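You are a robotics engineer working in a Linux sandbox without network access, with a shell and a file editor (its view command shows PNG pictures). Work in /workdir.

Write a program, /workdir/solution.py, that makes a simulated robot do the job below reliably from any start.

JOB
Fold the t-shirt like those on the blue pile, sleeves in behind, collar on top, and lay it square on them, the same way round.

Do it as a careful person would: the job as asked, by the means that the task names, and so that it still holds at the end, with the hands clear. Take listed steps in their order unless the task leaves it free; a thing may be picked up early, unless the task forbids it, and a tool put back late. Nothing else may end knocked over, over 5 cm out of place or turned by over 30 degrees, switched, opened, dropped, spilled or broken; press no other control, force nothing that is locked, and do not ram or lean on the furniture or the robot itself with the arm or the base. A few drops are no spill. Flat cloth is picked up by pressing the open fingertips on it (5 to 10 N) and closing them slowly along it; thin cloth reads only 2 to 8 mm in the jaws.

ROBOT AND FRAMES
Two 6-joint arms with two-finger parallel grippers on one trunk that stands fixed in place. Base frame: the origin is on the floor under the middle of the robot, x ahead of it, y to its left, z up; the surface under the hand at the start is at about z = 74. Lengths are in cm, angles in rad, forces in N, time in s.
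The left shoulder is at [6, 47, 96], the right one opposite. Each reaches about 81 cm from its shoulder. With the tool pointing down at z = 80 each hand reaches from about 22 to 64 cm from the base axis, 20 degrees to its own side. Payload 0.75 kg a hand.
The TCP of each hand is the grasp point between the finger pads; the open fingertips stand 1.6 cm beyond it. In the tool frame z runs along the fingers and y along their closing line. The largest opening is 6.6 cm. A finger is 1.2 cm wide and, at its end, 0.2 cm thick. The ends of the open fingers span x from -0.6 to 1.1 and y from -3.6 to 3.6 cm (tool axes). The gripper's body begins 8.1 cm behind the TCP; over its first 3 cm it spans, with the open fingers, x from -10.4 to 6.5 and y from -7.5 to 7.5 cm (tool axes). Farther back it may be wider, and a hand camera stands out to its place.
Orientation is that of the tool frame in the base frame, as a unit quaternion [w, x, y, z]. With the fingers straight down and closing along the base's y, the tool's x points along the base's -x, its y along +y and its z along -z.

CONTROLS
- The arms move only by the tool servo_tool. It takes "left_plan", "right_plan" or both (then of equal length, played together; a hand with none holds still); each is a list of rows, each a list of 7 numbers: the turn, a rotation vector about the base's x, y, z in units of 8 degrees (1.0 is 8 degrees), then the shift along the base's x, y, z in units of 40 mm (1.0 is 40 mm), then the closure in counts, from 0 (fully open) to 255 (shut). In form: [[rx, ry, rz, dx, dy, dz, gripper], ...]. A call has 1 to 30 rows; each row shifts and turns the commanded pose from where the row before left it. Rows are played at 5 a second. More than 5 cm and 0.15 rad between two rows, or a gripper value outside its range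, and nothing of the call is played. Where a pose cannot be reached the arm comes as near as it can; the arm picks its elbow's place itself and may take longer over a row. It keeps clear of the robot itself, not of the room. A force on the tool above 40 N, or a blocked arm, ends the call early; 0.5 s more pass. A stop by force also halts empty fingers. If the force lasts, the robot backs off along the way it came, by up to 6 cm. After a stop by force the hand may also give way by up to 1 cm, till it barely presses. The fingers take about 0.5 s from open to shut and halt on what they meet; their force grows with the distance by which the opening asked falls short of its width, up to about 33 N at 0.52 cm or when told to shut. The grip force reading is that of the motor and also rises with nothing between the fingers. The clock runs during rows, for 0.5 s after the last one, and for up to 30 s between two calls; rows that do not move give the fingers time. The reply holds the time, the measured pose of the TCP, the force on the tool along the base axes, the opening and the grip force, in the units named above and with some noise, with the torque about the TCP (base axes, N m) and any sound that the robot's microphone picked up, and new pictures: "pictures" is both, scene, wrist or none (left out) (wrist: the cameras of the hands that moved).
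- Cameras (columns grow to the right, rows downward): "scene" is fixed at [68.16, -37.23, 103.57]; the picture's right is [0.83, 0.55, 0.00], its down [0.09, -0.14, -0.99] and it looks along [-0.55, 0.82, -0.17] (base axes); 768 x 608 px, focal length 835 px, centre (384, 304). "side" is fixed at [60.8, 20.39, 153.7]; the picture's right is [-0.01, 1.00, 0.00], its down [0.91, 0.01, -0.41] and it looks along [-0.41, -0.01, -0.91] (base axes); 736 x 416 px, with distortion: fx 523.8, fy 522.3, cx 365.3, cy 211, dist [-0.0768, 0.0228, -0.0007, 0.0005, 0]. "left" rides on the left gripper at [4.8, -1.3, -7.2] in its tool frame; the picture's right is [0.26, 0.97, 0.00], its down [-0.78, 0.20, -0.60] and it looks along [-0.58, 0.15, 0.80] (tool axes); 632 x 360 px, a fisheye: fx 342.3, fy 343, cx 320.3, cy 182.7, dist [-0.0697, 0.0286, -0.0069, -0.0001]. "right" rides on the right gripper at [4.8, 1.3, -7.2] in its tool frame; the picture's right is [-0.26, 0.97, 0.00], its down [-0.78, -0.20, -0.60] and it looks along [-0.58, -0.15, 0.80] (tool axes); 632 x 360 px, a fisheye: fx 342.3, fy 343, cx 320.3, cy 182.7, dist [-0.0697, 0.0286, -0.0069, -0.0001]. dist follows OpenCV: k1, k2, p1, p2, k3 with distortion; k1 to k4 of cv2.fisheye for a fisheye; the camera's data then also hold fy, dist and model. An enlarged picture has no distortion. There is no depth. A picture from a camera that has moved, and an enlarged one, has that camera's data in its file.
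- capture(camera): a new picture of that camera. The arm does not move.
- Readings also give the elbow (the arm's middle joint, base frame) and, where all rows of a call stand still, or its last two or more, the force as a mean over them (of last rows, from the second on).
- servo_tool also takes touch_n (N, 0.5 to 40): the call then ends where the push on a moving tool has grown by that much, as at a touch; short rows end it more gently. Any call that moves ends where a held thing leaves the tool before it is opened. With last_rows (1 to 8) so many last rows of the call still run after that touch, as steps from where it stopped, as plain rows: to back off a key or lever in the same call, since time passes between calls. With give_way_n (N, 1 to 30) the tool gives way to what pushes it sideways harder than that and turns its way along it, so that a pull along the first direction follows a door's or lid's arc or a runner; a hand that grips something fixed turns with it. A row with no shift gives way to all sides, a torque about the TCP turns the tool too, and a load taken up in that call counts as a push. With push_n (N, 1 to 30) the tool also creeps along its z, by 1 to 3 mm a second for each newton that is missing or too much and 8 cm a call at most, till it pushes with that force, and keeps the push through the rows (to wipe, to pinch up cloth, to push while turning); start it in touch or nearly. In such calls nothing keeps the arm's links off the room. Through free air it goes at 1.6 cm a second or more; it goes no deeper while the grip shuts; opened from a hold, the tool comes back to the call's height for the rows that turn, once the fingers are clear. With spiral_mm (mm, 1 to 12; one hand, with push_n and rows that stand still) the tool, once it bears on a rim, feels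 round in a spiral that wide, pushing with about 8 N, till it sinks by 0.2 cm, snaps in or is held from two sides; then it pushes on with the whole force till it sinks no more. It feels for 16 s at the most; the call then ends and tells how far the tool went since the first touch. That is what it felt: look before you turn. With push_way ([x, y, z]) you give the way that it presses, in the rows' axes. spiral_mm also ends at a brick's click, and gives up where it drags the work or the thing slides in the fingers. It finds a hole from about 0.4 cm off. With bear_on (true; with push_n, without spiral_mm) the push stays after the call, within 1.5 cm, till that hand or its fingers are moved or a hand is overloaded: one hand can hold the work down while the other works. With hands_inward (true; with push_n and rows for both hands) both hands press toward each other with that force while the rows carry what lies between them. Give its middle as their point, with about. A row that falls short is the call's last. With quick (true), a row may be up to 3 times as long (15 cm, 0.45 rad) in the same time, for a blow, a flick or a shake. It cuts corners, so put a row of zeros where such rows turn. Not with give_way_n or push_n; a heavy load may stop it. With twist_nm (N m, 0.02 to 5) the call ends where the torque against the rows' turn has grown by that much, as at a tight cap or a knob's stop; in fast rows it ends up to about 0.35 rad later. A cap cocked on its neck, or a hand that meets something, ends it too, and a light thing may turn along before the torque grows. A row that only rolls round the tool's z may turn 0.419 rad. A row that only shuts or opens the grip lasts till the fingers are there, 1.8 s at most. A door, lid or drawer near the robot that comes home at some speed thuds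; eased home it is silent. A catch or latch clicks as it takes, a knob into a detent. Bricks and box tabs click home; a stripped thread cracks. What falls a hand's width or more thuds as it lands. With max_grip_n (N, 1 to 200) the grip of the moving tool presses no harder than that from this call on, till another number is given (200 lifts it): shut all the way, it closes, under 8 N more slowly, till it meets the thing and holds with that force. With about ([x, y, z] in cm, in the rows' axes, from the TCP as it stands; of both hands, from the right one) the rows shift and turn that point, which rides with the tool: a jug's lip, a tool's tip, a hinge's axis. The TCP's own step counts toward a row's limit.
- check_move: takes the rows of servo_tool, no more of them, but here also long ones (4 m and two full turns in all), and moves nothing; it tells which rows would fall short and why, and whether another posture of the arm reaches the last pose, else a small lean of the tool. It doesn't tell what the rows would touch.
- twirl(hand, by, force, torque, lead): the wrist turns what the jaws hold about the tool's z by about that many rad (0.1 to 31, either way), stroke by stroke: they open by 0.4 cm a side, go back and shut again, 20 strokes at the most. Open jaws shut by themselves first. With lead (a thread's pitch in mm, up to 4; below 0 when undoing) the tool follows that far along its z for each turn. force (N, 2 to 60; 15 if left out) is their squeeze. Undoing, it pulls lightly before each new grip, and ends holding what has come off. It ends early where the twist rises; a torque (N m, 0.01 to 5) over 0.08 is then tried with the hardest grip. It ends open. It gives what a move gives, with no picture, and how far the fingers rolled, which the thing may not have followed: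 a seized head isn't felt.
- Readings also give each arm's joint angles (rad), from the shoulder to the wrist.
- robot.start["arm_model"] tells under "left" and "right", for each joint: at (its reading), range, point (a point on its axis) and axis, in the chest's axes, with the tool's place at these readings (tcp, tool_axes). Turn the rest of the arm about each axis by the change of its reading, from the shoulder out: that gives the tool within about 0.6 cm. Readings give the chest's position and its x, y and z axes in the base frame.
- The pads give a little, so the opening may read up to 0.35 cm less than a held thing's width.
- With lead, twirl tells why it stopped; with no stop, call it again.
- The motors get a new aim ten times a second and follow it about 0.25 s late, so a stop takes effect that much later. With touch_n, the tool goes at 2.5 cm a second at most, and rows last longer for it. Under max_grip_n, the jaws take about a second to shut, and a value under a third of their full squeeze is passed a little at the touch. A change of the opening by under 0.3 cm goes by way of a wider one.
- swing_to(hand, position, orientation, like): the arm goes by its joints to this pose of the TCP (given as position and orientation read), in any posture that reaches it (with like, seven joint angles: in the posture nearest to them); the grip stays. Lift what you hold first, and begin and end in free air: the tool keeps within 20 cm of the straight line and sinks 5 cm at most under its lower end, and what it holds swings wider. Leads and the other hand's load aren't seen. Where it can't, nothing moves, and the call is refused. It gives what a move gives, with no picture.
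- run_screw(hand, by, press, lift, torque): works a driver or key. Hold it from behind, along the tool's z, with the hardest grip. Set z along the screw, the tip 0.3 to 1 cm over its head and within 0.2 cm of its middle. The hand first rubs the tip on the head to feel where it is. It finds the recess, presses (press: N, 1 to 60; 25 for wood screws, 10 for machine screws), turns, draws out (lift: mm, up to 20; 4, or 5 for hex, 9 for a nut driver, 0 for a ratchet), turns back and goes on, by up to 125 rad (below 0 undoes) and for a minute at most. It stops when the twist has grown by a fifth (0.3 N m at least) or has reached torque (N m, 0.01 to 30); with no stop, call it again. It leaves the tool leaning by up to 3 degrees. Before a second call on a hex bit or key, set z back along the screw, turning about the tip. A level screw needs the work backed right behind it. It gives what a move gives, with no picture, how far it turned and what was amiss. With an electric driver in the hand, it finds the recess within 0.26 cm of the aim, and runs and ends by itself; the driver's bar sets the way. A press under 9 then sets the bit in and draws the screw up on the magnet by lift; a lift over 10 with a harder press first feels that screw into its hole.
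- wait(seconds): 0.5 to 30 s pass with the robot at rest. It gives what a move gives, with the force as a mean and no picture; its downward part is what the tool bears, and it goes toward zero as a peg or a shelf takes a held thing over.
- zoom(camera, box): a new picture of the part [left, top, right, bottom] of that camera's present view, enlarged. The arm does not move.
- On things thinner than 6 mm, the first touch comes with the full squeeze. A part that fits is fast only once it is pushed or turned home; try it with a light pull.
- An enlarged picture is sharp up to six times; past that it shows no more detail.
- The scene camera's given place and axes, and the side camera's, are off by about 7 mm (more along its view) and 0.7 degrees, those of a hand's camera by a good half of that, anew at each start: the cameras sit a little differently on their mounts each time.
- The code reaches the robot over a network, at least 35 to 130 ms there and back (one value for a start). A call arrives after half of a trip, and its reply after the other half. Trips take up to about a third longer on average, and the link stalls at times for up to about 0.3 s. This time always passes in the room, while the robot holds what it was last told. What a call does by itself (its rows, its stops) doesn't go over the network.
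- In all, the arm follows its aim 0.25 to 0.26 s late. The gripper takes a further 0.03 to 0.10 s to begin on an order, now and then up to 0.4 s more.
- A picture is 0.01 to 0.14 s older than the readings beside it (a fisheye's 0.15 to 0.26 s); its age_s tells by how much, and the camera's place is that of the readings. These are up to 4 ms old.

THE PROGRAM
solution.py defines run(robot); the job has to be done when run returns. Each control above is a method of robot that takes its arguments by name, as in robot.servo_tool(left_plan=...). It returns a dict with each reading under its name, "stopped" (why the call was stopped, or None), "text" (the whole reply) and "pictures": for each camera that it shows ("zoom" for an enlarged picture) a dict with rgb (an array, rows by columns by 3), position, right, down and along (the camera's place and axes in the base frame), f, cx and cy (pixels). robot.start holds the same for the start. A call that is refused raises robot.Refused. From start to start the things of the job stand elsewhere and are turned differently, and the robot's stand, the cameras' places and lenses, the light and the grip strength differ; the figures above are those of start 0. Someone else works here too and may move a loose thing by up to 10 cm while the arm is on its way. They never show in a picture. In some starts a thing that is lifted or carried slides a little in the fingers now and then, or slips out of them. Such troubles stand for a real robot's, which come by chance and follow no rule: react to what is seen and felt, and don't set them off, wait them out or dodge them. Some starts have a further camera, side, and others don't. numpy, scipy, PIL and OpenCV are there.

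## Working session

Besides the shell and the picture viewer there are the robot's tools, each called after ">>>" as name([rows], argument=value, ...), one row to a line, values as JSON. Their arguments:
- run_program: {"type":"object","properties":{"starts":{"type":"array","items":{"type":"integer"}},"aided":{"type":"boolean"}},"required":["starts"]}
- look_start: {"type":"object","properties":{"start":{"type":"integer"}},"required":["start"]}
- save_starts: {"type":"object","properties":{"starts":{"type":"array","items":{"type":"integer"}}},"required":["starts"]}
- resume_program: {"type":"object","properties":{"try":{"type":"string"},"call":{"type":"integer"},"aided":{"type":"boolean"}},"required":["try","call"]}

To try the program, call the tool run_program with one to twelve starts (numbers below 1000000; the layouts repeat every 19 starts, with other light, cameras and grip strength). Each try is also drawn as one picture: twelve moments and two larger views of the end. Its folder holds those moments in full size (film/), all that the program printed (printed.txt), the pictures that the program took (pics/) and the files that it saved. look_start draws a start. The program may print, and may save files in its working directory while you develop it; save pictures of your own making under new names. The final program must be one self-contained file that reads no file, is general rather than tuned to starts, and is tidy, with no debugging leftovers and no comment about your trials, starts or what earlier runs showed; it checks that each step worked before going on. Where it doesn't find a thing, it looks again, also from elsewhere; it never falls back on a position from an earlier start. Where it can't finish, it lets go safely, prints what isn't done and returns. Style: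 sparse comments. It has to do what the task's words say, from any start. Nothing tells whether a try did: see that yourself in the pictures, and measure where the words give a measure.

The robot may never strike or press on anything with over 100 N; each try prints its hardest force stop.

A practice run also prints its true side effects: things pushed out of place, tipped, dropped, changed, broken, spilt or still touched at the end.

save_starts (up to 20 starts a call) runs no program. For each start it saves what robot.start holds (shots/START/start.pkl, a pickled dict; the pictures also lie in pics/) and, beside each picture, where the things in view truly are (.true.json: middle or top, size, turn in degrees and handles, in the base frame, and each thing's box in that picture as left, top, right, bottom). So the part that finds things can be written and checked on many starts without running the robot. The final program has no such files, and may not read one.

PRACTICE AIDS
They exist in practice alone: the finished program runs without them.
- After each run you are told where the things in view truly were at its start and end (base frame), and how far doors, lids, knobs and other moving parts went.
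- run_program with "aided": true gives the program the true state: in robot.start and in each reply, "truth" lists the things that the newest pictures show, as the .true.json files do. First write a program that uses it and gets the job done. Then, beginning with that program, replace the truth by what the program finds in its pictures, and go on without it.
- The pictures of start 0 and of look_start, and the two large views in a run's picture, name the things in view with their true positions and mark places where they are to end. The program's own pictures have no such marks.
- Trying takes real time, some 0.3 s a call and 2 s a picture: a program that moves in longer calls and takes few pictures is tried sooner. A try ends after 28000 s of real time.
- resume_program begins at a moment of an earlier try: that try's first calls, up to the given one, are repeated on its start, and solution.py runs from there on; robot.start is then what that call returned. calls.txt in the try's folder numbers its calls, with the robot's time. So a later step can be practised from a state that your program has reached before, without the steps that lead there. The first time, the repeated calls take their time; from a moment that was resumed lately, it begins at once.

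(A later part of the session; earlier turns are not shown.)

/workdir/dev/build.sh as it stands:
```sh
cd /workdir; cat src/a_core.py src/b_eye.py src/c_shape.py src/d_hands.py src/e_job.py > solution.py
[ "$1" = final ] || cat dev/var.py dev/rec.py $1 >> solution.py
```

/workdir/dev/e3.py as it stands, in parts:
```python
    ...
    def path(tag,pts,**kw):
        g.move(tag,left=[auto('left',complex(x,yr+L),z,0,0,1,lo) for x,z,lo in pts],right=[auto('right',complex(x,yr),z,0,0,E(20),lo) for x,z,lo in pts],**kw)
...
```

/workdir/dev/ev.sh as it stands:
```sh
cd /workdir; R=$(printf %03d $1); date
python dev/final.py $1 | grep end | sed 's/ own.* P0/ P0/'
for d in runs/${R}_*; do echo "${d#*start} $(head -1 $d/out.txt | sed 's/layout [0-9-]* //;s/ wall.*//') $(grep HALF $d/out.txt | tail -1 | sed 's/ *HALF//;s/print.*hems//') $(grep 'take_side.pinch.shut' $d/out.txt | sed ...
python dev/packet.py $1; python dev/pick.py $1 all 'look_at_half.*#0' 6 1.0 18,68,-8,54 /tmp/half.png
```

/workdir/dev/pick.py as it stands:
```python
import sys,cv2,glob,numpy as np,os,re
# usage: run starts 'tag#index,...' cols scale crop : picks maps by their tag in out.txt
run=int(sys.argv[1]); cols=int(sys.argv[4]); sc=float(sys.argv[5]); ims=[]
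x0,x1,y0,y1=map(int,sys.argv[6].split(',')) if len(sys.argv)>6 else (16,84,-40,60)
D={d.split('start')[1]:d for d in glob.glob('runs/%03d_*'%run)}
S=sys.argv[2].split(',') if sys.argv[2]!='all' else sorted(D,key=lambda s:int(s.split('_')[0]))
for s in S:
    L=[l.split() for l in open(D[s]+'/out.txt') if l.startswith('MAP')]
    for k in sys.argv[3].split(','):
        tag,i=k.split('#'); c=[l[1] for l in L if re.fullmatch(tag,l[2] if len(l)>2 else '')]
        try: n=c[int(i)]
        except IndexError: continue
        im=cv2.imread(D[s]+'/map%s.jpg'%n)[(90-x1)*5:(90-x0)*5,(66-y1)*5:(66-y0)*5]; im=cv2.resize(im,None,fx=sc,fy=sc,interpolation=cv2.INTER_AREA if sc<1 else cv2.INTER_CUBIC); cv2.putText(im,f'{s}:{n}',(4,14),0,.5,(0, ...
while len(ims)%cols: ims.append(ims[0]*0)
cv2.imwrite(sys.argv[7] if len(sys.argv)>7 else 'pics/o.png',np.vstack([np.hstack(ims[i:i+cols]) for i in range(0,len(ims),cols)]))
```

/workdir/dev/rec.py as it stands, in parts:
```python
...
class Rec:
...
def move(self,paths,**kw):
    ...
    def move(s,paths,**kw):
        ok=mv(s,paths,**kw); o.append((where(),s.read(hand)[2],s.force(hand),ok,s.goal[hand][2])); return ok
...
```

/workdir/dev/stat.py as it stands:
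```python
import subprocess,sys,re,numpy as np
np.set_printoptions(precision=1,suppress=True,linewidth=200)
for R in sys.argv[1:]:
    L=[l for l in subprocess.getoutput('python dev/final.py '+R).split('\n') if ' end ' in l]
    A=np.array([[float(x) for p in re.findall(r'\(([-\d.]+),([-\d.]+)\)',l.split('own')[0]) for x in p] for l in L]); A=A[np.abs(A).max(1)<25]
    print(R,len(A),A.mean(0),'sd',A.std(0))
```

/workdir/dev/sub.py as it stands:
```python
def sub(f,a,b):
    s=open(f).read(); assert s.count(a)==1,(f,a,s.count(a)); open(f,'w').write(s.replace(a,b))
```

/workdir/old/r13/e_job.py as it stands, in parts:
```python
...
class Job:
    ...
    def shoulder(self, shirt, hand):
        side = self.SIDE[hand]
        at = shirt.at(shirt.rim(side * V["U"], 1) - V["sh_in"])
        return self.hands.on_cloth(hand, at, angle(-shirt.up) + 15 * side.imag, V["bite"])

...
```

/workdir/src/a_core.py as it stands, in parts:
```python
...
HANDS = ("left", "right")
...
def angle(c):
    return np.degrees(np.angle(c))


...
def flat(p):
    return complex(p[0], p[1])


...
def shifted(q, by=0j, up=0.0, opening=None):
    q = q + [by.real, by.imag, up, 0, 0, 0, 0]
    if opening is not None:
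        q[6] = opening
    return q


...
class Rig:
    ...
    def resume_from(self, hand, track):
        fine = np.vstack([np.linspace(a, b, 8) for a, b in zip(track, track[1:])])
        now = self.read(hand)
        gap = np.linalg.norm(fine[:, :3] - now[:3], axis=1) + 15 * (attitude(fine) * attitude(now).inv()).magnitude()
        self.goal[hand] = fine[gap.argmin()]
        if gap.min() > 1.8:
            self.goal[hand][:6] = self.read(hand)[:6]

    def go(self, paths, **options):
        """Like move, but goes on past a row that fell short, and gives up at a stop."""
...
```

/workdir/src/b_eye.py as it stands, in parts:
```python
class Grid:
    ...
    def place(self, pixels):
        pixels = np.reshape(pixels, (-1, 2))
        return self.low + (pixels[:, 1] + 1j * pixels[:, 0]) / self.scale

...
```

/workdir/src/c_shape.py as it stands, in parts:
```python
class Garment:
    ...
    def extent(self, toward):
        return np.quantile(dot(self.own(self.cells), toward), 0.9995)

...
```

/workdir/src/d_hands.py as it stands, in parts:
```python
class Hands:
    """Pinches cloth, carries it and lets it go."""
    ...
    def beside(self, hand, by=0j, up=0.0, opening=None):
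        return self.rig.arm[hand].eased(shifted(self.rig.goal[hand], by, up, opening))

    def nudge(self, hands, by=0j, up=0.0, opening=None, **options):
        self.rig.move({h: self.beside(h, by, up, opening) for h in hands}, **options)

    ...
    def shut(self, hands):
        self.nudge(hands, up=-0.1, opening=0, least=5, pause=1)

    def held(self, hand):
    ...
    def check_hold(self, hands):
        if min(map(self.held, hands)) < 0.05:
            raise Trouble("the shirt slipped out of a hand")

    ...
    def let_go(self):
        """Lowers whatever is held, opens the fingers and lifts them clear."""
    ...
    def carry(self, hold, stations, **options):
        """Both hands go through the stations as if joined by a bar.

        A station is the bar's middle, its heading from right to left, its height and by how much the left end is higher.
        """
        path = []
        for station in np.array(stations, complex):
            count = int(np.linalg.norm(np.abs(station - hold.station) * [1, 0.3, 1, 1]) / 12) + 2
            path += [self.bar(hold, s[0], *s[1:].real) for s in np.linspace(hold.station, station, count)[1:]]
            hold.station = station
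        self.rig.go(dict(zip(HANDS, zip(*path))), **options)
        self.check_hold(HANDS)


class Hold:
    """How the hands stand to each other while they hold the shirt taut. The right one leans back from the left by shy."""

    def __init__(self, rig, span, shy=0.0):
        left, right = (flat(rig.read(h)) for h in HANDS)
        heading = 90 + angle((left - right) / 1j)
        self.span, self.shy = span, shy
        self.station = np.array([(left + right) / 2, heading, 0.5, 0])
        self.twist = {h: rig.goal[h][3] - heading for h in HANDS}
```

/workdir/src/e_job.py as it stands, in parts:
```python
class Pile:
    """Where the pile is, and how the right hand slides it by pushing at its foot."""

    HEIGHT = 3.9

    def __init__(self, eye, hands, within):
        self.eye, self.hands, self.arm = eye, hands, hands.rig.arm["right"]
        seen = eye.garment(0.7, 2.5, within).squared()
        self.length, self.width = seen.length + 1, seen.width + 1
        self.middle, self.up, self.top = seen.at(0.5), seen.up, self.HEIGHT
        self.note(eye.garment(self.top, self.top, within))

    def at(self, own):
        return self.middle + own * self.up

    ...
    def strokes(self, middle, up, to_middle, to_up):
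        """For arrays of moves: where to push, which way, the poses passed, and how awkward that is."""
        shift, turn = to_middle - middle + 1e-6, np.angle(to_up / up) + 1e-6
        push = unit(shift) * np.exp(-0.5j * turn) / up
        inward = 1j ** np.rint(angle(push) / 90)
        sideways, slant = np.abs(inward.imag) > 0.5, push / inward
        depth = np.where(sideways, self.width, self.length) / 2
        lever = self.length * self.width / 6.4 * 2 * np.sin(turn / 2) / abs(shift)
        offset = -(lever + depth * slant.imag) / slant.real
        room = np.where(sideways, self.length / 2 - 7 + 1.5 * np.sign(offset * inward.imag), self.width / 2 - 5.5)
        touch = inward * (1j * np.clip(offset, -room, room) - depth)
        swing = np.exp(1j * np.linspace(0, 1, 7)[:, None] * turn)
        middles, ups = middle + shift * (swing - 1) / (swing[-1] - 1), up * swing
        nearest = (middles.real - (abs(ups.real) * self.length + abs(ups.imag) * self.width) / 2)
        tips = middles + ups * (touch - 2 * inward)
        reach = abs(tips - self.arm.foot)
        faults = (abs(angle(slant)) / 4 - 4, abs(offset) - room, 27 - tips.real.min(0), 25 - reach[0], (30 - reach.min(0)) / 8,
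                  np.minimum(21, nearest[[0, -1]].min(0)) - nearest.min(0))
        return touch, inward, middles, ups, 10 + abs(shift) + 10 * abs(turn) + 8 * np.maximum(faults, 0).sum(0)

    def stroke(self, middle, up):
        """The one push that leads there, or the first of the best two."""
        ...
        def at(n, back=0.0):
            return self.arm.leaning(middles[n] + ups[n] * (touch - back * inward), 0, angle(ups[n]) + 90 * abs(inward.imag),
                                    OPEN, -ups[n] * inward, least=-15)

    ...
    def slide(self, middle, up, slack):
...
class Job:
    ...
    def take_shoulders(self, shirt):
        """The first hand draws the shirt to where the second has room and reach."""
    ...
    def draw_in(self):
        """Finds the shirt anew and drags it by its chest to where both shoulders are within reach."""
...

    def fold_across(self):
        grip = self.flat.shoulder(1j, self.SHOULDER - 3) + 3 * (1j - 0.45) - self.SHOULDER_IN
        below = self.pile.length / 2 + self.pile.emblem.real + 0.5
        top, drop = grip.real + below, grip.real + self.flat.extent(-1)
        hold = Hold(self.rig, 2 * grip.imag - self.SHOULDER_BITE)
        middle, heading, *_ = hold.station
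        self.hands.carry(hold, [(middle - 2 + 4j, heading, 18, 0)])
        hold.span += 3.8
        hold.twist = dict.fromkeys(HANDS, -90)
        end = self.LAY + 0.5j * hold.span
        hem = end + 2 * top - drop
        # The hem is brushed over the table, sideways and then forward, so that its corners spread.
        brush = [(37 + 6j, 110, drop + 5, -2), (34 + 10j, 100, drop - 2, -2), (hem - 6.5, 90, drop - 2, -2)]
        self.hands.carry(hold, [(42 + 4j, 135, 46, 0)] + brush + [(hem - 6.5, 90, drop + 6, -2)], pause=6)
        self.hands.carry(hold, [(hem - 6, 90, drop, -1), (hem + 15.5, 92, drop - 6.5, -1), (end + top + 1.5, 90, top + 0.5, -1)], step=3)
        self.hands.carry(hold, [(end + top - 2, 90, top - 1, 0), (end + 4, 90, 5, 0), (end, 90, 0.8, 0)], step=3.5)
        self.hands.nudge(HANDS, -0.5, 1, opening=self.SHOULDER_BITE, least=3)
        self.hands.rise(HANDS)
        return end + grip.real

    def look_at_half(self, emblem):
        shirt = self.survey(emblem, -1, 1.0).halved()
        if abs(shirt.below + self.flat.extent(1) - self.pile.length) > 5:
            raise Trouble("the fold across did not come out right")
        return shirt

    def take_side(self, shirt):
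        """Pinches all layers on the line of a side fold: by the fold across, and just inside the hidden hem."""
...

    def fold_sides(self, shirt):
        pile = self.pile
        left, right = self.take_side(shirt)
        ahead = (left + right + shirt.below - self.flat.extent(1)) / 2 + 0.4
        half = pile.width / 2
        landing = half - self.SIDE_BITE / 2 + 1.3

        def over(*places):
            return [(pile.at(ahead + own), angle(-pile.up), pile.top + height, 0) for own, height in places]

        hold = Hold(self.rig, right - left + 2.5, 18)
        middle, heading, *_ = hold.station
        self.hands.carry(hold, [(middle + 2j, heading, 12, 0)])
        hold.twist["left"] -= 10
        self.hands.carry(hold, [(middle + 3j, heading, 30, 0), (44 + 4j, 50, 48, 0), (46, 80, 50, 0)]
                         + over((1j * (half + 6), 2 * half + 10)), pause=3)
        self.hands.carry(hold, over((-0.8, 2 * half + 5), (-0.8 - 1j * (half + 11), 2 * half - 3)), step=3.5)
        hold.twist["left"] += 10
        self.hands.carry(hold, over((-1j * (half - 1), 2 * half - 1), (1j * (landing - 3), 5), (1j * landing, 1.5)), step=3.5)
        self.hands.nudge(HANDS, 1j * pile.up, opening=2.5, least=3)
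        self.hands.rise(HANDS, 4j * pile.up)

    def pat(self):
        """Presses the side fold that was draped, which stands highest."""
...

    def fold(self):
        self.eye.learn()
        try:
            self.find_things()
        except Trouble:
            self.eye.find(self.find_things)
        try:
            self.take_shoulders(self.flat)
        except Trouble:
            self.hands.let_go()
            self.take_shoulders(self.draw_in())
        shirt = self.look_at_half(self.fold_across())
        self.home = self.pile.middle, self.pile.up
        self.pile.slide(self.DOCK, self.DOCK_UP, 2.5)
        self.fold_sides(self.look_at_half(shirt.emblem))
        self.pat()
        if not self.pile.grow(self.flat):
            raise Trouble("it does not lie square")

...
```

```bash
cd /workdir && mkdir -p old/r22 && cp src/*.py old/r22/ && python - <<'E'
import sys; sys.path.insert(0,'dev')
from sub import sub
f='src/a_core.py'
sub(f,'''        self.goal[hand] = fine[gap.argmin()]
        if gap.min() > 1.8:''','''        self.goal[hand] = fine[(gap + np.abs(fine[:, 6] - now[6]) / 5).argmin()]
        if gap.min() > 1.8:''')
f='src/d_hands.py'
sub(f,'''        self.nudge(hands, up=-0.1, opening=0, least=5, pause=1)
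''','''        poses = {h: self.beside(h, up=-0.1, opening=0) for h in hands}
        if not self.rig.move(poses, least=5, pause=1):
            self.rig.move(poses, least=3, pause=1)
''')
sub(f,'''        self.rig.go(dict(zip(HANDS, zip(*path))), **options)
        self.check_hold(HANDS)
''','''        self.rig.go(dict(zip(HANDS, zip(*path))), **options)
        self.check_hold(HANDS)

    def lift(self, hold, by, height):
        """Raises what both hands have pinched, and lays it back if one of them loses it."""
        back = {h: shifted(q, up=1.5) for h, q in self.rig.goal.items()}
        middle, heading, *_ = hold.station
        try:
            self.carry(hold, [(middle + by, heading, height, 0)])
        except Trouble:
            self.rig.move(back, step=3)
            raise
        return hold
''')
f='src/e_job.py'
sub(f,'''        self.middle, self.up, self.top = seen.at(0.5), seen.up, self.HEIGHT
''','''        self.middle, self.up, self.top = seen.at(0.5), seen.up, self.HEIGHT
        self.fence = np.inf
''')
sub(f,'''"""Where the pile is, and how the right hand slides it by pushing at its foot."""''','''"""Where the pile is, and how the right hand slides it by pushing at its foot, staying below y = fence."""''')
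sub(f,'''        faults = (abs(angle(slant)) / 4 - 4, abs(offset) - room, 27 - tips.real.min(0), 25 - reach[0], (30 - reach.min(0)) / 8,
                  np.minimum(21, nearest[[0, -1]].min(0)) - nearest.min(0))
''','''        faults = (abs(angle(slant)) / 4 - 4, abs(offset) - room,
                  27 - tips.real.min(0), tips.imag.max(0) + 4 - self.fence,
                  25 - reach[0], (30 - reach.min(0)) / 8,
                  np.minimum(21, nearest[[0, -1]].min(0)) - nearest.min(0))
''')
sub(f,'''    def fold_across(self):
        grip = self.flat.shoulder(1j, self.SHOULDER - 3) + 3 * (1j - 0.45) - self.SHOULDER_IN
        below = self.pile.length / 2 + self.pile.emblem.real + 0.5
        top, drop = grip.real + below, grip.real + self.flat.extent(-1)
        hold = Hold(self.rig, 2 * grip.imag - self.SHOULDER_BITE)
        middle, heading, *_ = hold.station
        self.hands.carry(hold, [(middle - 2 + 4j, heading, 18, 0)])
        hold.span += 3.8
''','''    def lift_shoulders(self, shirt):
        self.take_shoulders(shirt)
        grip = self.flat.shoulder(1j, self.SHOULDER - 3) + 3 * (1j - 0.45) - self.SHOULDER_IN
        return self.hands.lift(Hold(self.rig, 2 * grip.imag - self.SHOULDER_BITE), -2 + 4j, 18), grip

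    def fold_across(self, hold, grip):
        """Drapes the lower half on the table and lays the upper half back over it. Returns the emblem's place."""
        below = self.pile.length / 2 + self.pile.emblem.real + 0.5
        top, drop = grip.real + below, grip.real + self.flat.extent(-1)
        hold.span += 3.8
''')
sub(f,'''    def fold_sides(self, shirt):
        pile = self.pile
        left, right = self.take_side(shirt)
        ahead = (left + right + shirt.below - self.flat.extent(1)) / 2 + 0.4
        half = pile.width / 2
        landing = half - self.SIDE_BITE / 2 + 1.3
''','''    def lift_side(self, shirt):
        """Returns the hold, and how far its middle lies ahead of the shirt's."""
        left, right = self.take_side(shirt)
        ahead = (left + right + shirt.below - self.flat.extent(1)) / 2 + 0.4
        return self.hands.lift(Hold(self.rig, right - left + 2.5, 18), 2j, 12), ahead

    def fold_sides(self, hold, ahead):
        """Drapes the side that hangs lowest on the pile, and lays the front back over it."""
        pile = self.pile
        half = pile.width / 2
        landing = half - self.SIDE_BITE / 2 + 1.1
''')
sub(f,'''        hold = Hold(self.rig, right - left + 2.5, 18)
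        middle, heading, *_ = hold.station
        self.hands.carry(hold, [(middle + 2j, heading, 12, 0)])
        hold.twist["left"] -= 10
        self.hands.carry(hold, [(middle + 3j, heading, 30, 0),''','''        middle, heading, *_ = hold.station
        hold.twist["left"] -= 10
        self.hands.carry(hold, [(middle + 1j, heading, 30, 0),''')
sub(f,'''    def fold(self):
''','''    def try_twice(self, step, shirt, look_again):
        try:
            return step(shirt)
        except Trouble:
            self.hands.let_go()
            return step(look_again())

    def fold(self):
''')
sub(f,'''        try:
            self.take_shoulders(self.flat)
        except Trouble:
            self.hands.let_go()
            self.take_shoulders(self.draw_in())
        shirt = self.look_at_half(self.fold_across())
        self.home = self.pile.middle, self.pile.up
        self.pile.slide(self.DOCK, self.DOCK_UP, 2.5)
        self.fold_sides(self.look_at_half(shirt.emblem))
        self.pat()
''','''        emblem = self.fold_across(*self.try_twice(self.lift_shoulders, self.flat, self.draw_in))
        self.pile.fence = self.look_at_half(emblem).cells.imag.min()
        self.home = self.pile.middle, self.pile.up
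        self.pile.slide(self.DOCK, self.DOCK_UP, 2.5)
        self.fold_sides(*self.try_twice(self.lift_side, self.look_at_half(emblem), lambda: self.look_at_half(emblem)))
        self.pile.fence = np.inf
        self.pat()
''')
E
cat >> dev/rec.py <<'E'
_lift=Hands.lift
def lift(self,hold,by,height):
    h=V.pop('slip%d'%height,0)
    if not h: return _lift(self,hold,by,height)
    c=self.carry
    def carry(hold,st,**k):
        c(hold,st,**k); self.nudge([h],opening=3,pause=2); self.nudge([h],opening=0,pause=2); self.check_hold(HANDS)
    self.carry=carry
    try: return _lift(self,hold,by,height)
    finally: del self.carry
Hands.lift=lift
E
cat > dev/var.py <<'E'


V=dict()
VARIANTS={2:dict(slip12='right'),7:dict(slip12='left'),11:dict(slip18='right'),12:dict(slip18='left')}
E
sh dev/build.sh dev/dry.py; python dev/fake.py 22_176 21_135 21_144 2>&1 | tail; grep 'SIDE\|TROUBLE\|Error\|PLAN' /tmp/f/out.txt | head -30
```

```text
22_176 204.20000000000016 8.270544052124023
21_135 195.2000000000001 8.917121648788452
21_144 202.40000000000015 8.73219633102417
SIDE fold -12.7 shoulder 20.9 hem 16.8 pinch [-10.4  14.3]
SIDE fold -12.7 shoulder 20.9 hem 16.9 pinch [-10.4  14.4]
SIDE fold -12.7 shoulder 20.9 hem 16.7 pinch [-10.4  14.2]
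```

```bash
cd /workdir && sh dev/build.sh
```

```text
(no output)
```

>>> run_program(starts=[173,178,182,183,180,185,188,176,195,190,194,200], aided=true)

```text
start 173: the program ran to its end; ended at 321 s after 273 calls; force stops 0; side effects: none; picture: runs/023_start173/film.png
truly, at the start (base frame, cm): blue work t-shirt middle [47.2, 14.1, 74.7], its own corners (two of the hem, then the upper outer ends) [[46.3, 24.8, 76.7], [26.6, 39.4, 74.2], [42.3, 4.2, 77.1], [62.4, -3.1, 76.2]], the middle of its top edge [48.6, -15.9, 74.2], 67% lying open
truly, at the end (base frame, cm): blue work t-shirt middle [48.3, -38.9, 79.0], its own corners (two of the hem, then the upper outer ends) [[59.5, -30.5, 78.1], [58.6, -38.1, 78.1], [49.0, -34.9, 78.0], [52.7, -37.4, 79.8]], the middle of its top edge [68.0, -38.7, 78.1], 31% lying open
truly, parts that move: mailer left inner wall turns from 90 (shut) to 0 (open) degrees: -0 at the start, -0 to -0 on the way, -0 at the end; mailer left lid wing turns from 90 (shut) to 0 (open) degrees: 0 at the start, 0 to 0 on the way, 0 at the end

start 178: the program ran to its end; ended at 294 s after 266 calls; force stops 0; side effects: none; picture: runs/023_start178/film.png
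truly, at the start (base frame, cm): blue work t-shirt middle [46.6, 12.0, 74.7], its own corners (two of the hem, then the upper outer ends) [[48.1, 22.6, 76.7], [32.3, 41.4, 74.2], [39.5, 3.5, 77.1], [57.4, -8.2, 76.2]], the middle of its top edge [41.0, -17.5, 74.2], 67% lying open
truly, at the end (base frame, cm): blue work t-shirt middle [38.0, -47.4, 78.6], its own corners (two of the hem, then the upper outer ends) [[41.8, -58.0, 78.5], [21.9, -36.9, 75.4], [29.4, -40.3, 75.7], [53.2, -41.2, 78.0]], the middle of its top edge [56.8, -57.2, 79.2], 31% lying open
truly, parts that move: mailer left inner wall turns from 90 (shut) to 0 (open) degrees: -0 at the start, -0 to -0 on the way, -0 at the end; mailer left wall top turns from 90 (shut) to 0 (open) degrees: -0 at the start, -0 to -0 on the way, -0 at the end; mailer left outer wall turns from 90 (shut) to 0 (open) degrees: -0 at the start, -0 to -0 on the way, -0 at the end; mailer left front ear turns from 90 (shut) to 0 (open) degrees: -0 at the start, -0 to -0 on the way, -0 at the end; mailer left back ear turns from 90 (shut) to 0 (open) degrees: 0 at the start, 0 to 0 on the way, 0 at the end
Not done: folding the shirt onto the pile; it does not lie square.

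start 182: the program ran to its end; ended at 142 s after 140 calls; force stops 0; side effects: none; picture: runs/023_start182/film.png
truly, at the start (base frame, cm): blue work t-shirt middle [44.8, 13.6, 74.7], its own corners (two of the hem, then the upper outer ends) [[45.3, 24.3, 76.7], [27.7, 41.4, 74.2], [38.6, 4.4, 77.1], [57.6, -5.5, 76.2]], the middle of its top edge [42.2, -16.3, 74.2], 68% lying open; folded blue t-shirt middle [46.2, -41.8, 76.9], turned -89.0 degrees; folded blue t-shirt middle [46.9, -42.5, 74.9], turned -92.0 degrees
truly, at the end (base frame, cm): blue work t-shirt middle [46.2, 12.0, 74.7], its own corners (two of the hem, then the upper outer ends) [[47.5, 22.1, 77.3], [27.1, 41.0, 74.2], [29.2, -11.5, 74.1], [56.3, -1.1, 75.9]], the middle of its top edge [42.4, -13.5, 74.2], 65% lying open; folded blue t-shirt middle [46.2, -41.8, 76.9], turned -89.0 degrees
Not done: folding the shirt onto the pile; no shirt is to be seen.

start 183: the program ran to its end; ended at 143 s after 138 calls; force stops 0; side effects: none; picture: runs/023_start183/film.png
truly, at the start (base frame, cm): blue work t-shirt middle [47.5, 13.4, 74.7], its own corners (two of the hem, then the upper outer ends) [[49.2, 24.0, 76.7], [33.7, 43.1, 74.2], [40.2, 5.0, 77.1], [57.9, -7.0, 76.2]], the middle of its top edge [41.3, -16.0, 74.2], 68% lying open
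truly, at the end (base frame, cm): blue work t-shirt middle [47.9, 11.0, 74.8], its own corners (two of the hem, then the upper outer ends) [[48.2, 21.2, 77.6], [31.1, 41.2, 74.2], [27.6, -11.3, 74.5], [58.0, -3.4, 76.2]], the middle of its top edge [51.2, -15.2, 74.2], 65% lying open
Not done: folding the shirt onto the pile; a shoulder is not to be seen.

start 180: the program ran to its end; ended at 273 s after 252 calls; force stops 0; side effects: none; picture: runs/023_start180/film.png
truly, at the start (base frame, cm): blue work t-shirt middle [47.0, 15.9, 74.7], its own corners (two of the hem, then the upper outer ends) [[48.0, 26.6, 76.7], [31.4, 44.6, 74.2], [40.3, 7.1, 77.1], [58.6, -3.9, 76.2]], the middle of its top edge [42.7, -13.8, 74.2], 68% lying open
truly, at the end (base frame, cm): blue work t-shirt middle [45.6, -45.9, 79.1], its own corners (two of the hem, then the upper outer ends) [[55.6, -34.9, 78.1], [49.5, -46.0, 80.6], [46.5, -43.1, 78.0], [52.5, -43.3, 78.6]], the middle of its top edge [64.0, -38.5, 78.1], 31% lying open; folded blue t-shirt middle [46.8, -45.4, 76.9], turned -68.0 degrees
truly, parts that move: mailer left inner wall turns from 90 (shut) to 0 (open) degrees: -0 at the start, -0 to -0 on the way, -0 at the end; mailer left wall top turns from 90 (shut) to 0 (open) degrees: -0 at the start, -0 to -0 on the way, -0 at the end; mailer left outer wall turns from 90 (shut) to 0 (open) degrees: -0 at the start, -0 to -0 on the way, -0 at the end; mailer left front ear turns from 90 (shut) to 0 (open) degrees: -0 at the start, -0 to -0 on the way, -0 at the end

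start 185: the program ran to its end; ended at 245 s after 227 calls; force stops 0; side effects: none; picture: runs/023_start185/film.png
truly, at the start (base frame, cm): blue work t-shirt middle [49.1, 14.0, 74.7], its own corners (two of the hem, then the upper outer ends) [[50.0, 24.7, 76.7], [33.3, 42.6, 74.2], [42.4, 5.1, 77.1], [60.9, -5.7, 76.2]], the middle of its top edge [45.0, -15.8, 74.2], 67% lying open
truly, at the end (base frame, cm): blue work t-shirt middle [44.6, -47.0, 79.0], its own corners (two of the hem, then the upper outer ends) [[55.7, -44.2, 79.0], [58.0, -55.1, 78.1], [48.1, -45.2, 78.3], [51.1, -48.1, 78.8]], the middle of its top edge [63.1, -44.7, 78.1], 31% lying open; folded blue t-shirt middle [46.6, -46.0, 76.9], turned -89.0 degrees
truly, parts that move: mailer left inner wall turns from 90 (shut) to 0 (open) degrees: -0 at the start, -0 to -0 on the way, -0 at the end; mailer left wall top turns from 90 (shut) to 0 (open) degrees: -0 at the start, -0 to -0 on the way, -0 at the end; mailer left outer wall turns from 90 (shut) to 0 (open) degrees: -0 at the start, -0 to -0 on the way, -0 at the end; mailer left front ear turns from 90 (shut) to 0 (open) degrees: -0 at the start, -0 to -0 on the way, -0 at the end

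start 188: the program ran to its end; ended at 214 s after 185 calls; force stops 0; side effects: none; picture: runs/023_start188/film.png
truly, at the start (base frame, cm): blue work t-shirt middle [47.7, 14.5, 74.7], its own corners (two of the hem, then the upper outer ends) [[49.4, 25.0, 76.7], [33.9, 44.1, 74.2], [40.4, 6.0, 77.1], [58.1, -6.0, 76.2]], the middle of its top edge [41.5, -15.0, 74.2], 67% lying open; folded blue t-shirt middle [43.5, -45.7, 76.9], turned -77.0 degrees; folded blue t-shirt middle [43.9, -45.9, 74.9], turned -79.0 degrees
truly, at the end (base frame, cm): blue work t-shirt middle [41.4, -45.9, 79.1], its own corners (two of the hem, then the upper outer ends) [[53.1, -37.4, 78.1], [52.7, -44.0, 78.1], [43.7, -41.6, 78.0], [37.6, -40.6, 78.0]], the middle of its top edge [59.5, -39.7, 78.1], 31% lying open
truly, parts that move: mailer left inner wall turns from 90 (shut) to 0 (open) degrees: -0 at the start, -0 to -0 on the way, -0 at the end; mailer left wall top turns from 90 (shut) to 0 (open) degrees: -0 at the start, -0 to -0 on the way, -0 at the end; mailer left outer wall turns from 90 (shut) to 0 (open) degrees: -0 at the start, -0 to -0 on the way, -0 at the end; mailer left front ear turns from 90 (shut) to 0 (open) degrees: -0 at the start, -0 to -0 on the way, -0 at the end; mailer front wall turns from 90 (shut) to 0 (open) degrees: 0 at the start, 0 to 0 on the way, 0 at the end

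start 176: the program ran to its end; ended at 319 s after 282 calls; force stops 0; side effects: none; picture: runs/023_start176/film.png
truly, at the start (base frame, cm): blue work t-shirt middle [47.8, 11.4, 74.7], its own corners (two of the hem, then the upper outer ends) [[49.0, 22.1, 76.7], [32.5, 40.2, 74.2], [41.1, 2.6, 77.1], [59.4, -8.4, 76.2]], the middle of its top edge [43.3, -18.3, 74.2], 67% lying open
truly, at the end (base frame, cm): blue work t-shirt middle [43.1, -42.1, 79.0], its own corners (two of the hem, then the upper outer ends) [[56.7, -39.4, 78.1], [53.8, -48.3, 78.1], [48.0, -38.6, 78.0], [50.2, -42.9, 78.3]], the middle of its top edge [60.8, -47.1, 78.1], 31% lying open; folded blue t-shirt middle [44.6, -43.0, 76.9], turned -103.0 degrees
truly, parts that move: mailer left inner wall turns from 90 (shut) to 0 (open) degrees: -0 at the start, -0 to -0 on the way, -0 at the end; mailer left outer wall turns from 90 (shut) to 0 (open) degrees: -0 at the start, -0 to -0 on the way, -0 at the end; mailer left front ear turns from 90 (shut) to 0 (open) degrees: -0 at the start, -0 to -0 on the way, -0 at the end; mailer left lid wing turns from 90 (shut) to 0 (open) degrees: 0 at the start, 0 to 0 on the way, 0 at the end; mailer lid turns from 90 (shut) to 0 (open) degrees: -0 at the start, -0 to -0 on the way, -0 at the end

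start 195: the program ran to its end; ended at 314 s after 264 calls; force stops 0; side effects: none; picture: runs/023_start195/film.png
truly, at the start (base frame, cm): blue work t-shirt middle [47.9, 11.4, 74.7], its own corners (two of the hem, then the upper outer ends) [[49.0, 22.1, 76.7], [32.5, 40.2, 74.2], [41.1, 2.6, 77.1], [59.4, -8.5, 76.2]], the middle of its top edge [43.3, -18.3, 74.2], 67% lying open
truly, at the end (base frame, cm): blue work t-shirt middle [44.6, -43.9, 79.1], its own corners (two of the hem, then the upper outer ends) [[62.2, -35.5, 78.2], [54.2, -41.2, 78.2], [47.3, -39.9, 78.0], [48.4, -43.7, 79.5]], the middle of its top edge [62.4, -49.1, 78.1], 29% lying open; folded blue t-shirt middle [45.3, -43.2, 76.9], turned -104.0 degrees
truly, parts that move: mailer left inner wall turns from 90 (shut) to 0 (open) degrees: -0 at the start, -0 to -0 on the way, -0 at the end; mailer left wall top turns from 90 (shut) to 0 (open) degrees: -0 at the start, -0 to -0 on the way, -0 at the end; mailer left outer wall turns from 90 (shut) to 0 (open) degrees: -0 at the start, -0 to -0 on the way, -0 at the end; mailer left front ear turns from 90 (shut) to 0 (open) degrees: -0 at the start, -0 to -0 on the way, -0 at the end; mailer left lid wing turns from 90 (shut) to 0 (open) degrees: 0 at the start, 0 to 0 on the way, 0 at the end

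start 190: the program ran to its end; ended at 240 s after 215 calls; force stops 0; side effects: none; picture: runs/023_start190/film.png
truly, at the start (base frame, cm): blue work t-shirt middle [47.1, 19.2, 74.7], its own corners (two of the hem, then the upper outer ends) [[48.1, 29.9, 76.7], [31.4, 47.8, 74.2], [40.4, 10.3, 77.1], [58.8, -0.5, 76.2]], the middle of its top edge [42.9, -10.5, 74.2], 67% lying open
truly, at the end (base frame, cm): blue work t-shirt middle [44.3, -43.8, 79.3], its own corners (two of the hem, then the upper outer ends) [[55.7, -38.9, 78.5], [53.6, -44.7, 78.0], [46.5, -41.2, 78.0], [48.6, -46.5, 80.4]], the middle of its top edge [63.6, -46.0, 78.1], 30% lying open; folded blue t-shirt middle [45.2, -42.6, 76.9], turned -101.0 degrees; folded blue t-shirt middle [45.9, -42.8, 74.9], turned -103.0 degrees
truly, parts that move: mailer left inner wall turns from 90 (shut) to 0 (open) degrees: -0 at the start, -0 to -0 on the way, -0 at the end; mailer left wall top turns from 90 (shut) to 0 (open) degrees: -0 at the start, -0 to -0 on the way, -0 at the end; mailer left outer wall turns from 90 (shut) to 0 (open) degrees: -0 at the start, -0 to -0 on the way, -0 at the end; mailer left front ear turns from 90 (shut) to 0 (open) degrees: -0 at the start, -0 to -0 on the way, -0 at the end; mailer front wall turns from 90 (shut) to 0 (open) degrees: 0 at the start, 0 to 0 on the way, 0 at the end; mailer left back ear turns from 90 (shut) to 0 (open) degrees: 0 at the start, 0 to 0 on the way, 0 at the end

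start 194: the program ran to its end; ended at 116 s after 124 calls; force stops 0; side effects: shop tee is still touched; picture: runs/023_start194/film.png
truly, at the start (base frame, cm): blue work t-shirt middle [41.7, 17.2, 74.7], its own corners (two of the hem, then the upper outer ends) [[41.6, 27.9, 76.7], [23.0, 43.9, 74.2], [36.1, 7.6, 77.1], [55.6, -1.2, 76.2]], the middle of its top edge [40.9, -12.9, 74.2], 67% lying open
truly, at the end (base frame, cm): blue work t-shirt middle [43.2, 27.6, 84.7], its own corners (two of the hem, then the upper outer ends) [[34.9, 13.6, 74.4], [25.6, 41.8, 74.8], [51.7, 24.7, 99.9], [34.9, 13.1, 77.4]], the middle of its top edge [46.6, 20.8, 95.5], 19% lying open; folded blue t-shirt middle [46.6, -41.7, 76.9], turned -91.0 degrees; folded blue t-shirt middle [47.1, -42.7, 74.9], turned -93.0 degrees
Not done: folding the shirt onto the pile; no shirt is to be seen.

start 200: the program ran to its end; ended at 335 s after 283 calls; force stops 0; side effects: none; picture: runs/023_start200/film.png
truly, at the start (base frame, cm): blue work t-shirt middle [44.3, 10.7, 74.7], its own corners (two of the hem, then the upper outer ends) [[43.9, 21.4, 76.7], [25.1, 37.2, 74.2], [38.8, 1.1, 77.1], [58.4, -7.3, 76.2]], the middle of its top edge [43.9, -19.3, 74.2], 67% lying open
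truly, at the end (base frame, cm): blue work t-shirt middle [38.3, -44.6, 78.9], its own corners (two of the hem, then the upper outer ends) [[52.4, -40.4, 78.1], [49.9, -50.1, 78.0], [41.3, -40.7, 78.0], [41.8, -45.3, 79.3]], the middle of its top edge [56.6, -47.2, 78.1], 31% lying open; folded blue t-shirt middle [40.5, -45.4, 76.9], turned -90.0 degrees
truly, parts that move: mailer left inner wall turns from 90 (shut) to 0 (open) degrees: -0 at the start, -0 to -0 on the way, -0 at the end; mailer left front ear turns from 90 (shut) to 0 (open) degrees: -0 at the start, -0 to -0 on the way, -0 at the end; mailer left wall top turns from 90 (shut) to 0 (open) degrees: -0 at the start, -0 to -0 on the way, -0 at the end; mailer left outer wall turns from 90 (shut) to 0 (open) degrees: -0 at the start, -0 to -0 on the way, -0 at the end; mailer left back ear turns from 90 (shut) to 0 (open) degrees: 0 at the start, 0 to 0 on the way, 0 at the end; mailer left lid wing turns from 90 (shut) to 0 (open) degrees: 0 at the start, 0 to 0 on the way, 0 at the end; mailer back wall turns from 90 (shut) to 0 (open) degrees: -0 at the start, -0 to -0 on the way, -0 at the end; mailer lid turns from 90 (shut) to 0 (open) degrees: -0 at the start, -0 to -0 on the way, -0 at the end
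```

```bash
cd /workdir && sh dev/ev.sh 23; python dev/stat.py 23; grep -v '^    [PT]\|glide\|approach' runs/023_start194/out.txt | sed -n '/SHOULDER/,$p' | cut -c1-190 | grep -v 'slide\|seen' | head -70; for s in 176 195 200; do echo $s; grep 'PLAN\|glide.glide t=' runs/023_start$s/out.txt | sed 's/.*t=[0-9/]* r//' | cut -c1-60 | paste - -; done
```

```text
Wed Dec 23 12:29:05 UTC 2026
 173  end (14.3,14.2) (-17.4,16.0) (-18.2,-15.0) (18.9,-10.3) neck (17.1,-2.4) z0.2 top 3.5 P0 1.9/-1 P1 1.8/-1
 176  end (14.6,16.6) (-15.8,15.3) (-17.3,-14.7) (15.0,-14.3) neck (16.7,-0.4) z0.2 top 4.6 P0 0.4/-1 P1 1.0/2
 178  end (9.8,12.8) (-28.3,5.5) (-27.2,-16.0) (14.5,-3.8) neck (9.0,-9.7) z1.3 top 5.0 P0 0.9/5 P1 0.7/4
 180  end (16.0,15.2) (-15.8,13.3) (-17.7,-12.9) (18.3,-11.9) neck (18.5,-0.0) z0.2 top 4.4 P0 1.1/1 P1 2.5/2
 185  end (16.3,14.0) (-18.4,12.5) (-17.2,-15.9) (15.0,-14.6) neck (16.5,1.0) z0.2 top 3.8 P0 0.8/4 P1 0.5/3
 188  end (14.7,14.7) (-16.7,14.0) (-18.0,-15.2) (15.8,-13.9) neck (16.8,0.3) z0.2 top 3.8 P0 0.4/4 P1 0.3/6
 190  end (15.2,13.1) (-17.1,11.3) (-17.3,-13.6) (17.5,-12.8) neck (18.7,0.2) z0.2 top 4.4 P0 0.4/3 P1 1.1/2
 195  end (14.0,14.7) (-15.8,12.6) (-16.7,-15.0) (18.3,-13.9) neck (18.0,-1.6) z0.2 top 3.9 P0 1.6/1 P1 1.3/1
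 200  end (16.4,13.6) (-15.8,16.2) (-19.6,-13.3) (14.3,-14.6) neck (16.1,-1.8) z0.2 top 3.6 P0 1.7/2 P1 2.5/0
173 {'slip12': 'right'} below 14.1 skew -5.7 [12.9 +8.3j 15.2-21.9j] l0.46 r0.79 l0.73 r0.85 
 TROUBLE try_twice.lift_side.lift.lift.carry.check_hold._t ('the shirt slipped out of a hand',)
176 None below 13.6 skew -0.7 [14.6+23.9j 14.5-22.7j] l0.45 r0.64 
178 {'slip12': 'left'} below 14.1 skew -4.1 [15.3 +8.9j 14.5-24.8j] l0.75 r0.65 l0.42 r0.43 l0.49 r0.7 
 TROUBLE try_twice.lift_side.lift.lift.carry.check_hold._t ('the shirt slipped out of a hand',)
 TROUBLE _t ('it does not lie square',)
180 None below 14.7 skew -3.0 [13.8+21.j 12.6-25.4j] l0.65 r0.7 
 STOP stopped in row 2 (right hand): the held thing left the tool; the commanded pose is now the measured one []
 TROUBLE try_twice.lift_shoulders.take_shoulders.drag._t ('a move was stopped: stopped in row 2 (right hand): the held thing left the tool; the comm
182 {'slip18': 'right'} 
 TROUBLE try_twice.lift_shoulders.lift.lift.carry.check_hold._t ('the shirt slipped out of a hand',)
 TROUBLE try_twice.lift_shoulders.take_shoulders.bare_shoulder.look_at_shoulder.find.shirt.garment.__init__.match_print._t ('the print of a shirt is
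 TROUBLE try_twice.lift_shoulders.take_shoulders.bare_shoulder.look_at_shoulder.find.shirt.garment._t ('no shirt is to be seen',)
 TROUBLE try_twice.lift_shoulders.take_shoulders.bare_shoulder.look_at_shoulder.find.shirt.garment.__init__.match_print._t ('the print of a shirt is
 TROUBLE try_twice.lift_shoulders.take_shoulders.bare_shoulder.look_at_shoulder.find.shirt.garment._t ('no shirt is to be seen',)
 TROUBLE try_twice.lift_shoulders.take_shoulders.bare_shoulder.look_at_shoulder.find.shirt.garment.__init__.match_print._t ('the print of a shirt is
 TROUBLE try_twice.lift_shoulders.take_shoulders.bare_shoulder.look_at_shoulder.find.shirt.garment._t ('no shirt is to be seen',)
 TROUBLE try_twice.lift_shoulders.take_shoulders.bare_shoulder.look_at_shoulder.find.shirt.garment.__init__.match_print._t ('the print of a shirt is
 TROUBLE try_twice.lift_shoulders.take_shoulders.bare_shoulder.look_at_shoulder.find.shirt.garment._t ('no shirt is to be seen',)
183 {'slip18': 'left'} 
 TROUBLE try_twice.lift_shoulders.lift.lift.carry.check_hold._t ('the shirt slipped out of a hand',)
 TROUBLE try_twice.lift_shoulders.take_shoulders.look_at_shoulder.find._t ('a shoulder is not to be seen',)
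 TROUBLE try_twice.lift_shoulders.take_shoulders.look_at_shoulder.find._t ('a shoulder is not to be seen',)
 TROUBLE try_twice.lift_shoulders.take_shoulders.look_at_shoulder.find._t ('a shoulder is not to be seen',)
 TROUBLE try_twice.lift_shoulders.take_shoulders.look_at_shoulder.find._t ('a shoulder is not to be seen',)
185 None below 14.8 skew 4.3 [ 9.5+24.3j 13.6-18.2j] l0.66 r0.63 
188 None below 13.5 skew -2.1 [16.5+22.5j 15.7-22.6j] l0.88 r0.71 
190 None below 13.8 skew -0.5 [13.2 +8.6j 14.9-21.5j] l0.48 r0.54 
194 None 
 TROUBLE look_at_half.survey.find.shirt.garment._t ('no shirt is to be seen',)
 TROUBLE look_at_half.survey.find.shirt.garment._t ('no shirt is to be seen',)
 TROUBLE look_at_half.survey.find.shirt.garment._t ('no shirt is to be seen',)
 TROUBLE look_at_half.survey.find.shirt.garment._t ('no shirt is to be seen',)
195 None below 12.4 skew -5.4 [18.6+15.1j 16.5-28.1j] l0.56 r0.84 
200 None below 13.8 skew 1.1 [14.8+24.4j 16.6-22.6j] l1.44 r1.52 l0.42 r0.64 l0.4 l0.64 
 STOP stopped in row 4 (right hand): the held thing left the tool; the commanded pose is now the measured one []
 STOP None ['left hand out of reach, approached as far as the arm can: row 23 (row 23: the arm is stretched; short by 2.1 cm and 0.087 rad)']
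23 8 [ 15.2  14.5 -16.6  13.9 -17.8 -14.4  16.6 -13.3  17.3  -0.6] sd [0.9 1.  0.9 1.7 0.8 1.  1.7 1.4 0.9 1.1]
   SHOULDER right [24.  +7.4j 19.8+16.9j 18.8+19.2j 18. +20.9j]
31 try_twice.lift_shoulders.take_shoulders.take.pinch.press.settle t=33/86 r p=[60.5 -7.4  0.7] yaw=67 ln=30 err=[-0.5 -0.4  0.4] F=[-8. -4.  6.] op=4.49
33 try_twice.lift_shoulders.take_shoulders.take.pinch.press t=34/102 r p=[60.6 -7.3  0.7] yaw=67 ln=30 err=[-0.5 -0.3  0.7] F=[-8. -4.  6.] op=4.49
35 try_twice.lift_shoulders.take_shoulders.take.pinch.press t=34/120 r p=[60.9 -7.2  0.7] yaw=67 ln=31 err=[-0.2 -0.2  1. ] F=[-2. -2.  6.] op=4.49
37 try_twice.lift_shoulders.take_shoulders.take.pinch.shut t=36/175 r p=[60.7 -6.7  0.7] yaw=68 ln=33 err=[-0.3  0.4  1.1] F=[ 4.  4. 10.] op=0.3
39 try_twice.lift_shoulders.take_shoulders.drag t=38/211 r p=[67.7 -9.2  1.5] yaw=67 ln=41 err=[-0.7  0.  -0.2] F=[-5. -3.  2.] op=0.3
MAP 3 try_twice.lift_shoulders.take_shoulders.bare_shoulder.look_at_shoulder.find.shirt
   tip (2-7.1j) extent 22.8 44.3
49 try_twice.lift_shoulders.take_shoulders.bare_shoulder.open_sleeve.settle t=48/463 l p=[40.9  2.1  2.1] yaw=13 ln=2 err=[-0.1  0.2  0.1] F=[1. 0. 1.] op=4.49
51 try_twice.lift_shoulders.take_shoulders.bare_shoulder.open_sleeve.shut t=50/520 l p=[40.7  2.3  1.6] yaw=13 ln=2 err=[-0.3  0.4 -0.3] F=[-4.  6.  1.] op=0.23
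53 try_twice.lift_shoulders.take_shoulders.bare_shoulder.open_sleeve t=54/645 l p=[22.5 -8.2  9.1] yaw=19 ln=2 err=[ 0.   0.6 -0.4] F=[-4. 11. -1.] op=0.23
54 try_twice.lift_shoulders.take_shoulders.bare_shoulder.open_sleeve t=54/669 l p=[22.6 -8.4 10. ] yaw=19 ln=2 err=[ 0.   0.4 -0.5] F=[-4. 10. -1.] op=2.97
55 try_twice.lift_shoulders.take_shoulders.bare_shoulder.open_sleeve.rise t=56/695 l p=[22.7 -8.7 20.7] yaw=24 ln=8 err=[ 0.1  0.1 -1.8] F=[  3. -11.   2.] op=2.97
MAP 4 try_twice.lift_shoulders.take_shoulders.bare_shoulder.look_at_shoulder.find.shirt
   tip None extent 22.0 41.4
   SHOULDER left [22.6 -8.2j 18.5-17.7j 17.5-20.j  17. -21.7j]
64 try_twice.lift_shoulders.take_shoulders.take.pinch.press.settle t=65/922 l p=[ 30.6 -14.8   0.6] yaw=92 ln=24 err=[-0.4  0.5 -0.6] F=[-4.  8.  2.] op=4.52
66 try_twice.lift_shoulders.take_shoulders.take.pinch.press t=66/949 l p=[ 30.7 -15.    0.5] yaw=92 ln=24 err=[-0.3  0.3  0. ] F=[-5.  9.  6.] op=4.52
68 try_twice.lift_shoulders.take_shoulders.take.pinch.shut t=69/1040 l p=[ 31.  -15.1   0.6] yaw=92 ln=25 err=[0.1 0.2 0.2] F=[-1.  2.  6.] op=0.36
70 try_twice.lift_shoulders.lift.lift.carry t=71/1094 l p=[ 30.7 -10.7  16.4] yaw=98 ln=16 err=[ 0.2  0.2 -2.1] F=[ 4. -8. -0.] op=0.36
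70 try_twice.lift_shoulders.lift.lift.carry t=71/1094 r p=[64.1 -5.9 16. ] yaw=67 ln=40 err=[-0.3 -0.2 -2.2] F=[10.  7. -0.] op=0.3
74 fold_across.carry t=79/1355 l p=[24.4 43.  64.2] yaw=4 ln=41 err=[ 0.  -0.1  0.1] F=[-1. -1. -6.] op=0.36
74 fold_across.carry t=79/1355 r p=[24.7  6.3 64.4] yaw=0 ln=79 err=[ 0.3  1.4 -1.5] F=[ 1.  4. -1.] op=0.3
77 fold_across.carry t=85/1559 l p=[61.6 42.7 29.3] yaw=5 ln=14 err=[-0.2 -0.5 -0.5] F=[-10.  -0.  -4.] op=0.36
77 fold_across.carry t=85/1559 r p=[61.4  5.2 30.1] yaw=-0 ln=68 err=[-0.5  0.2 -0.5] F=[-6. -6. -1.] op=0.26
80 fold_across.carry t=89/1695 l p=[31.2 43.   1.8] yaw=7 ln=1 err=[ 0.1 -0.1  0.6] F=[ 1. -3.  2.] op=0.36
80 fold_across.carry t=89/1695 r p=[30.8  4.9  1.9] yaw=-0 ln=1 err=[-0.3 -0.1  1. ] F=[2. 2. 1.] op=0.26
85 fold_across t=90/1750 l p=[30.6 43.1  2.3] yaw=8 ln=1 err=[-0.1 -0.   0.1] F=[ 4. -1. -4.] op=4.46
85 fold_across t=90/1750 r p=[30.3  4.1  1. ] yaw=0 ln=0 err=[-0.2 -0.9 -0.9] F=[ 2.  6. -3.] op=4.46
88 fold_across.rise t=92/1798 l p=[30.3 43.2 22. ] yaw=13 ln=2 err=[-0.4  0.  -0.5] F=[ 1. -0. -2.] op=4.46
88 fold_across.rise t=92/1798 r p=[30.5  4.9 20.6] yaw=-0 ln=5 err=[-0.2 -0.2 -1.5] F=[-0.  2. -2.] op=4.46
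MAP 5 look_at_half.survey.find.follow.follow.top_shirt
MAP 6 look_at_half.survey.find.follow.follow.top_shirt
MAP 7 look_at_half.survey.find.follow.follow.top_shirt
176
 p=[ 38.8 -35.6   0.7] yaw=53 ln=13 err=[-0.8 -0.4  0.5] F=[	PLAN 17/-28 miss (-0.6+0.4j) 2 shear 0.6/3
 p=[ 48.9 -43.9  -0.1] yaw=-57 ln=13 err=[-0.4 -0.9 -0.3] F=	PLAN 6/-21 miss (0.8+0.3j) 4 shear 1.1/1
 p=[38.3 -8.4  1.1] yaw=-57 ln=19 err=[-1.   0.1  0.3] F=[-7	PLAN 3/-5 miss (-0.1-0.4j) 2 shear 1.2/2
 p=[ 40.8 -10.2   0.6] yaw=-52 ln=18 err=[-2.2  1.8  0.1] F=	PLAN 5/2 miss (-1.1+0.7j) 2 shear 1.1/2
 p=[ 36.6 -25.6   0.3] yaw=82 ln=17 err=[-0.8  0.3  0. ] F=[	PLAN 15/40 miss (2.1-1j) 5 shear 0.9/5
 p=[ 39.6 -54.1   0.3] yaw=87 ln=13 err=[-1.  -0.4  0.3] F=[	PLAN 5/2 miss (-0.6+0.6j) 1 shear 0.5/5
 p=[ 49.9 -30.9   0.4] yaw=80 ln=18 err=[-1.   0.4  0.1] F=[	PLAN 4/-9 miss (1.7-0.5j) 1 shear 0.8/4
 p=[ 41.6 -57.3   0.1] yaw=80 ln=13 err=[-0.7 -0.7  0.3] F=[	PLAN 4/0 miss (-0.7+0.1j) 1 shear 0.5/5
195
 p=[ 37.3 -35.3   0.7] yaw=48 ln=13 err=[-1.1 -0.6  0.6] F=[	PLAN 16/-33 miss (-1+0.2j) 2 shear 0.8/2
 p=[ 52.3 -44.2  -0.1] yaw=-55 ln=13 err=[-0.8 -0.9 -0.6] F=	PLAN 5/-12 miss (0.3+0.3j) 2 shear 1.0/2
 p=[ 30.9 -21.3   0.5] yaw=-34 ln=18 err=[-0.8 -0.1  0.1] F=	PLAN 4/15 miss (0.2+0.7j) -1 shear 0.5/2
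 p=[ 40.6 -27.2   0.5] yaw=81 ln=18 err=[-1.   0.1 -0.1] F=[	PLAN 15/26 miss (2.5-1.7j) 4 shear 0.8/3
 p=[ 38.2 -52.2   0.2] yaw=84 ln=13 err=[-1.2 -0.4  0.4] F=[	PLAN 7/0 miss (-1.3+0.7j) 1 shear 0.9/3
 p=[ 45.  -29.1   0.3] yaw=84 ln=18 err=[-1.   1.   0.1] F=[	PLAN 5/-3 miss (1.4-0.1j) 4 shear 0.9/3
 p=[ 35.9 -55.8   0.2] yaw=80 ln=14 err=[-0.7 -0.7  0.4] F=[	PLAN 3/-6 miss (-1.3-0.2j) 1 shear 0.7/2
200
 p=[ 33.3 -47.1   0.3] yaw=81 ln=15 err=[-0.3 -0.   0.6] F=[	PLAN 9/-11 miss (-0.1+0.8j) 1 shear 1.0/2
 p=[ 33.9 -25.3   1.1] yaw=42 ln=11 err=[-0.5 -0.3  0.7] F=[	PLAN 14/-40 miss (-0.3+0.3j) 1 shear 1.1/2
 p=[ 64.4 -25.8   0.8] yaw=32 ln=8 err=[-0.6  0.7  0.3] F=[-	PLAN 3/-11 miss (3.4-1j) -1 shear 0.6/0
 p=[ 34.  -29.6   1. ] yaw=32 ln=11 err=[-0.8 -0.1  0.8] F=[	PLAN 4/1 miss (-1.1-0.2j) -1 shear 0.9/0
 p=[ 33.3 -22.3   0.4] yaw=-42 ln=13 err=[-0.3 -1.3  0.2] F=	PLAN 6/16 miss (1.8+0.4j) 1 shear 0.6/1
 p=[ 38.4 -30.6   0.2] yaw=92 ln=17 err=[ 0.3 -1.5  0.3] F=[	PLAN 16/44 miss (2+2.2j) 1 shear 0.9/2
 p=[ 40.5 -60.5   0.3] yaw=91 ln=13 err=[ 0.1 -2.9  0.6] F=[	PLAN 3/-1 miss (-1.9-0.1j) -1 shear 0.6/1
```

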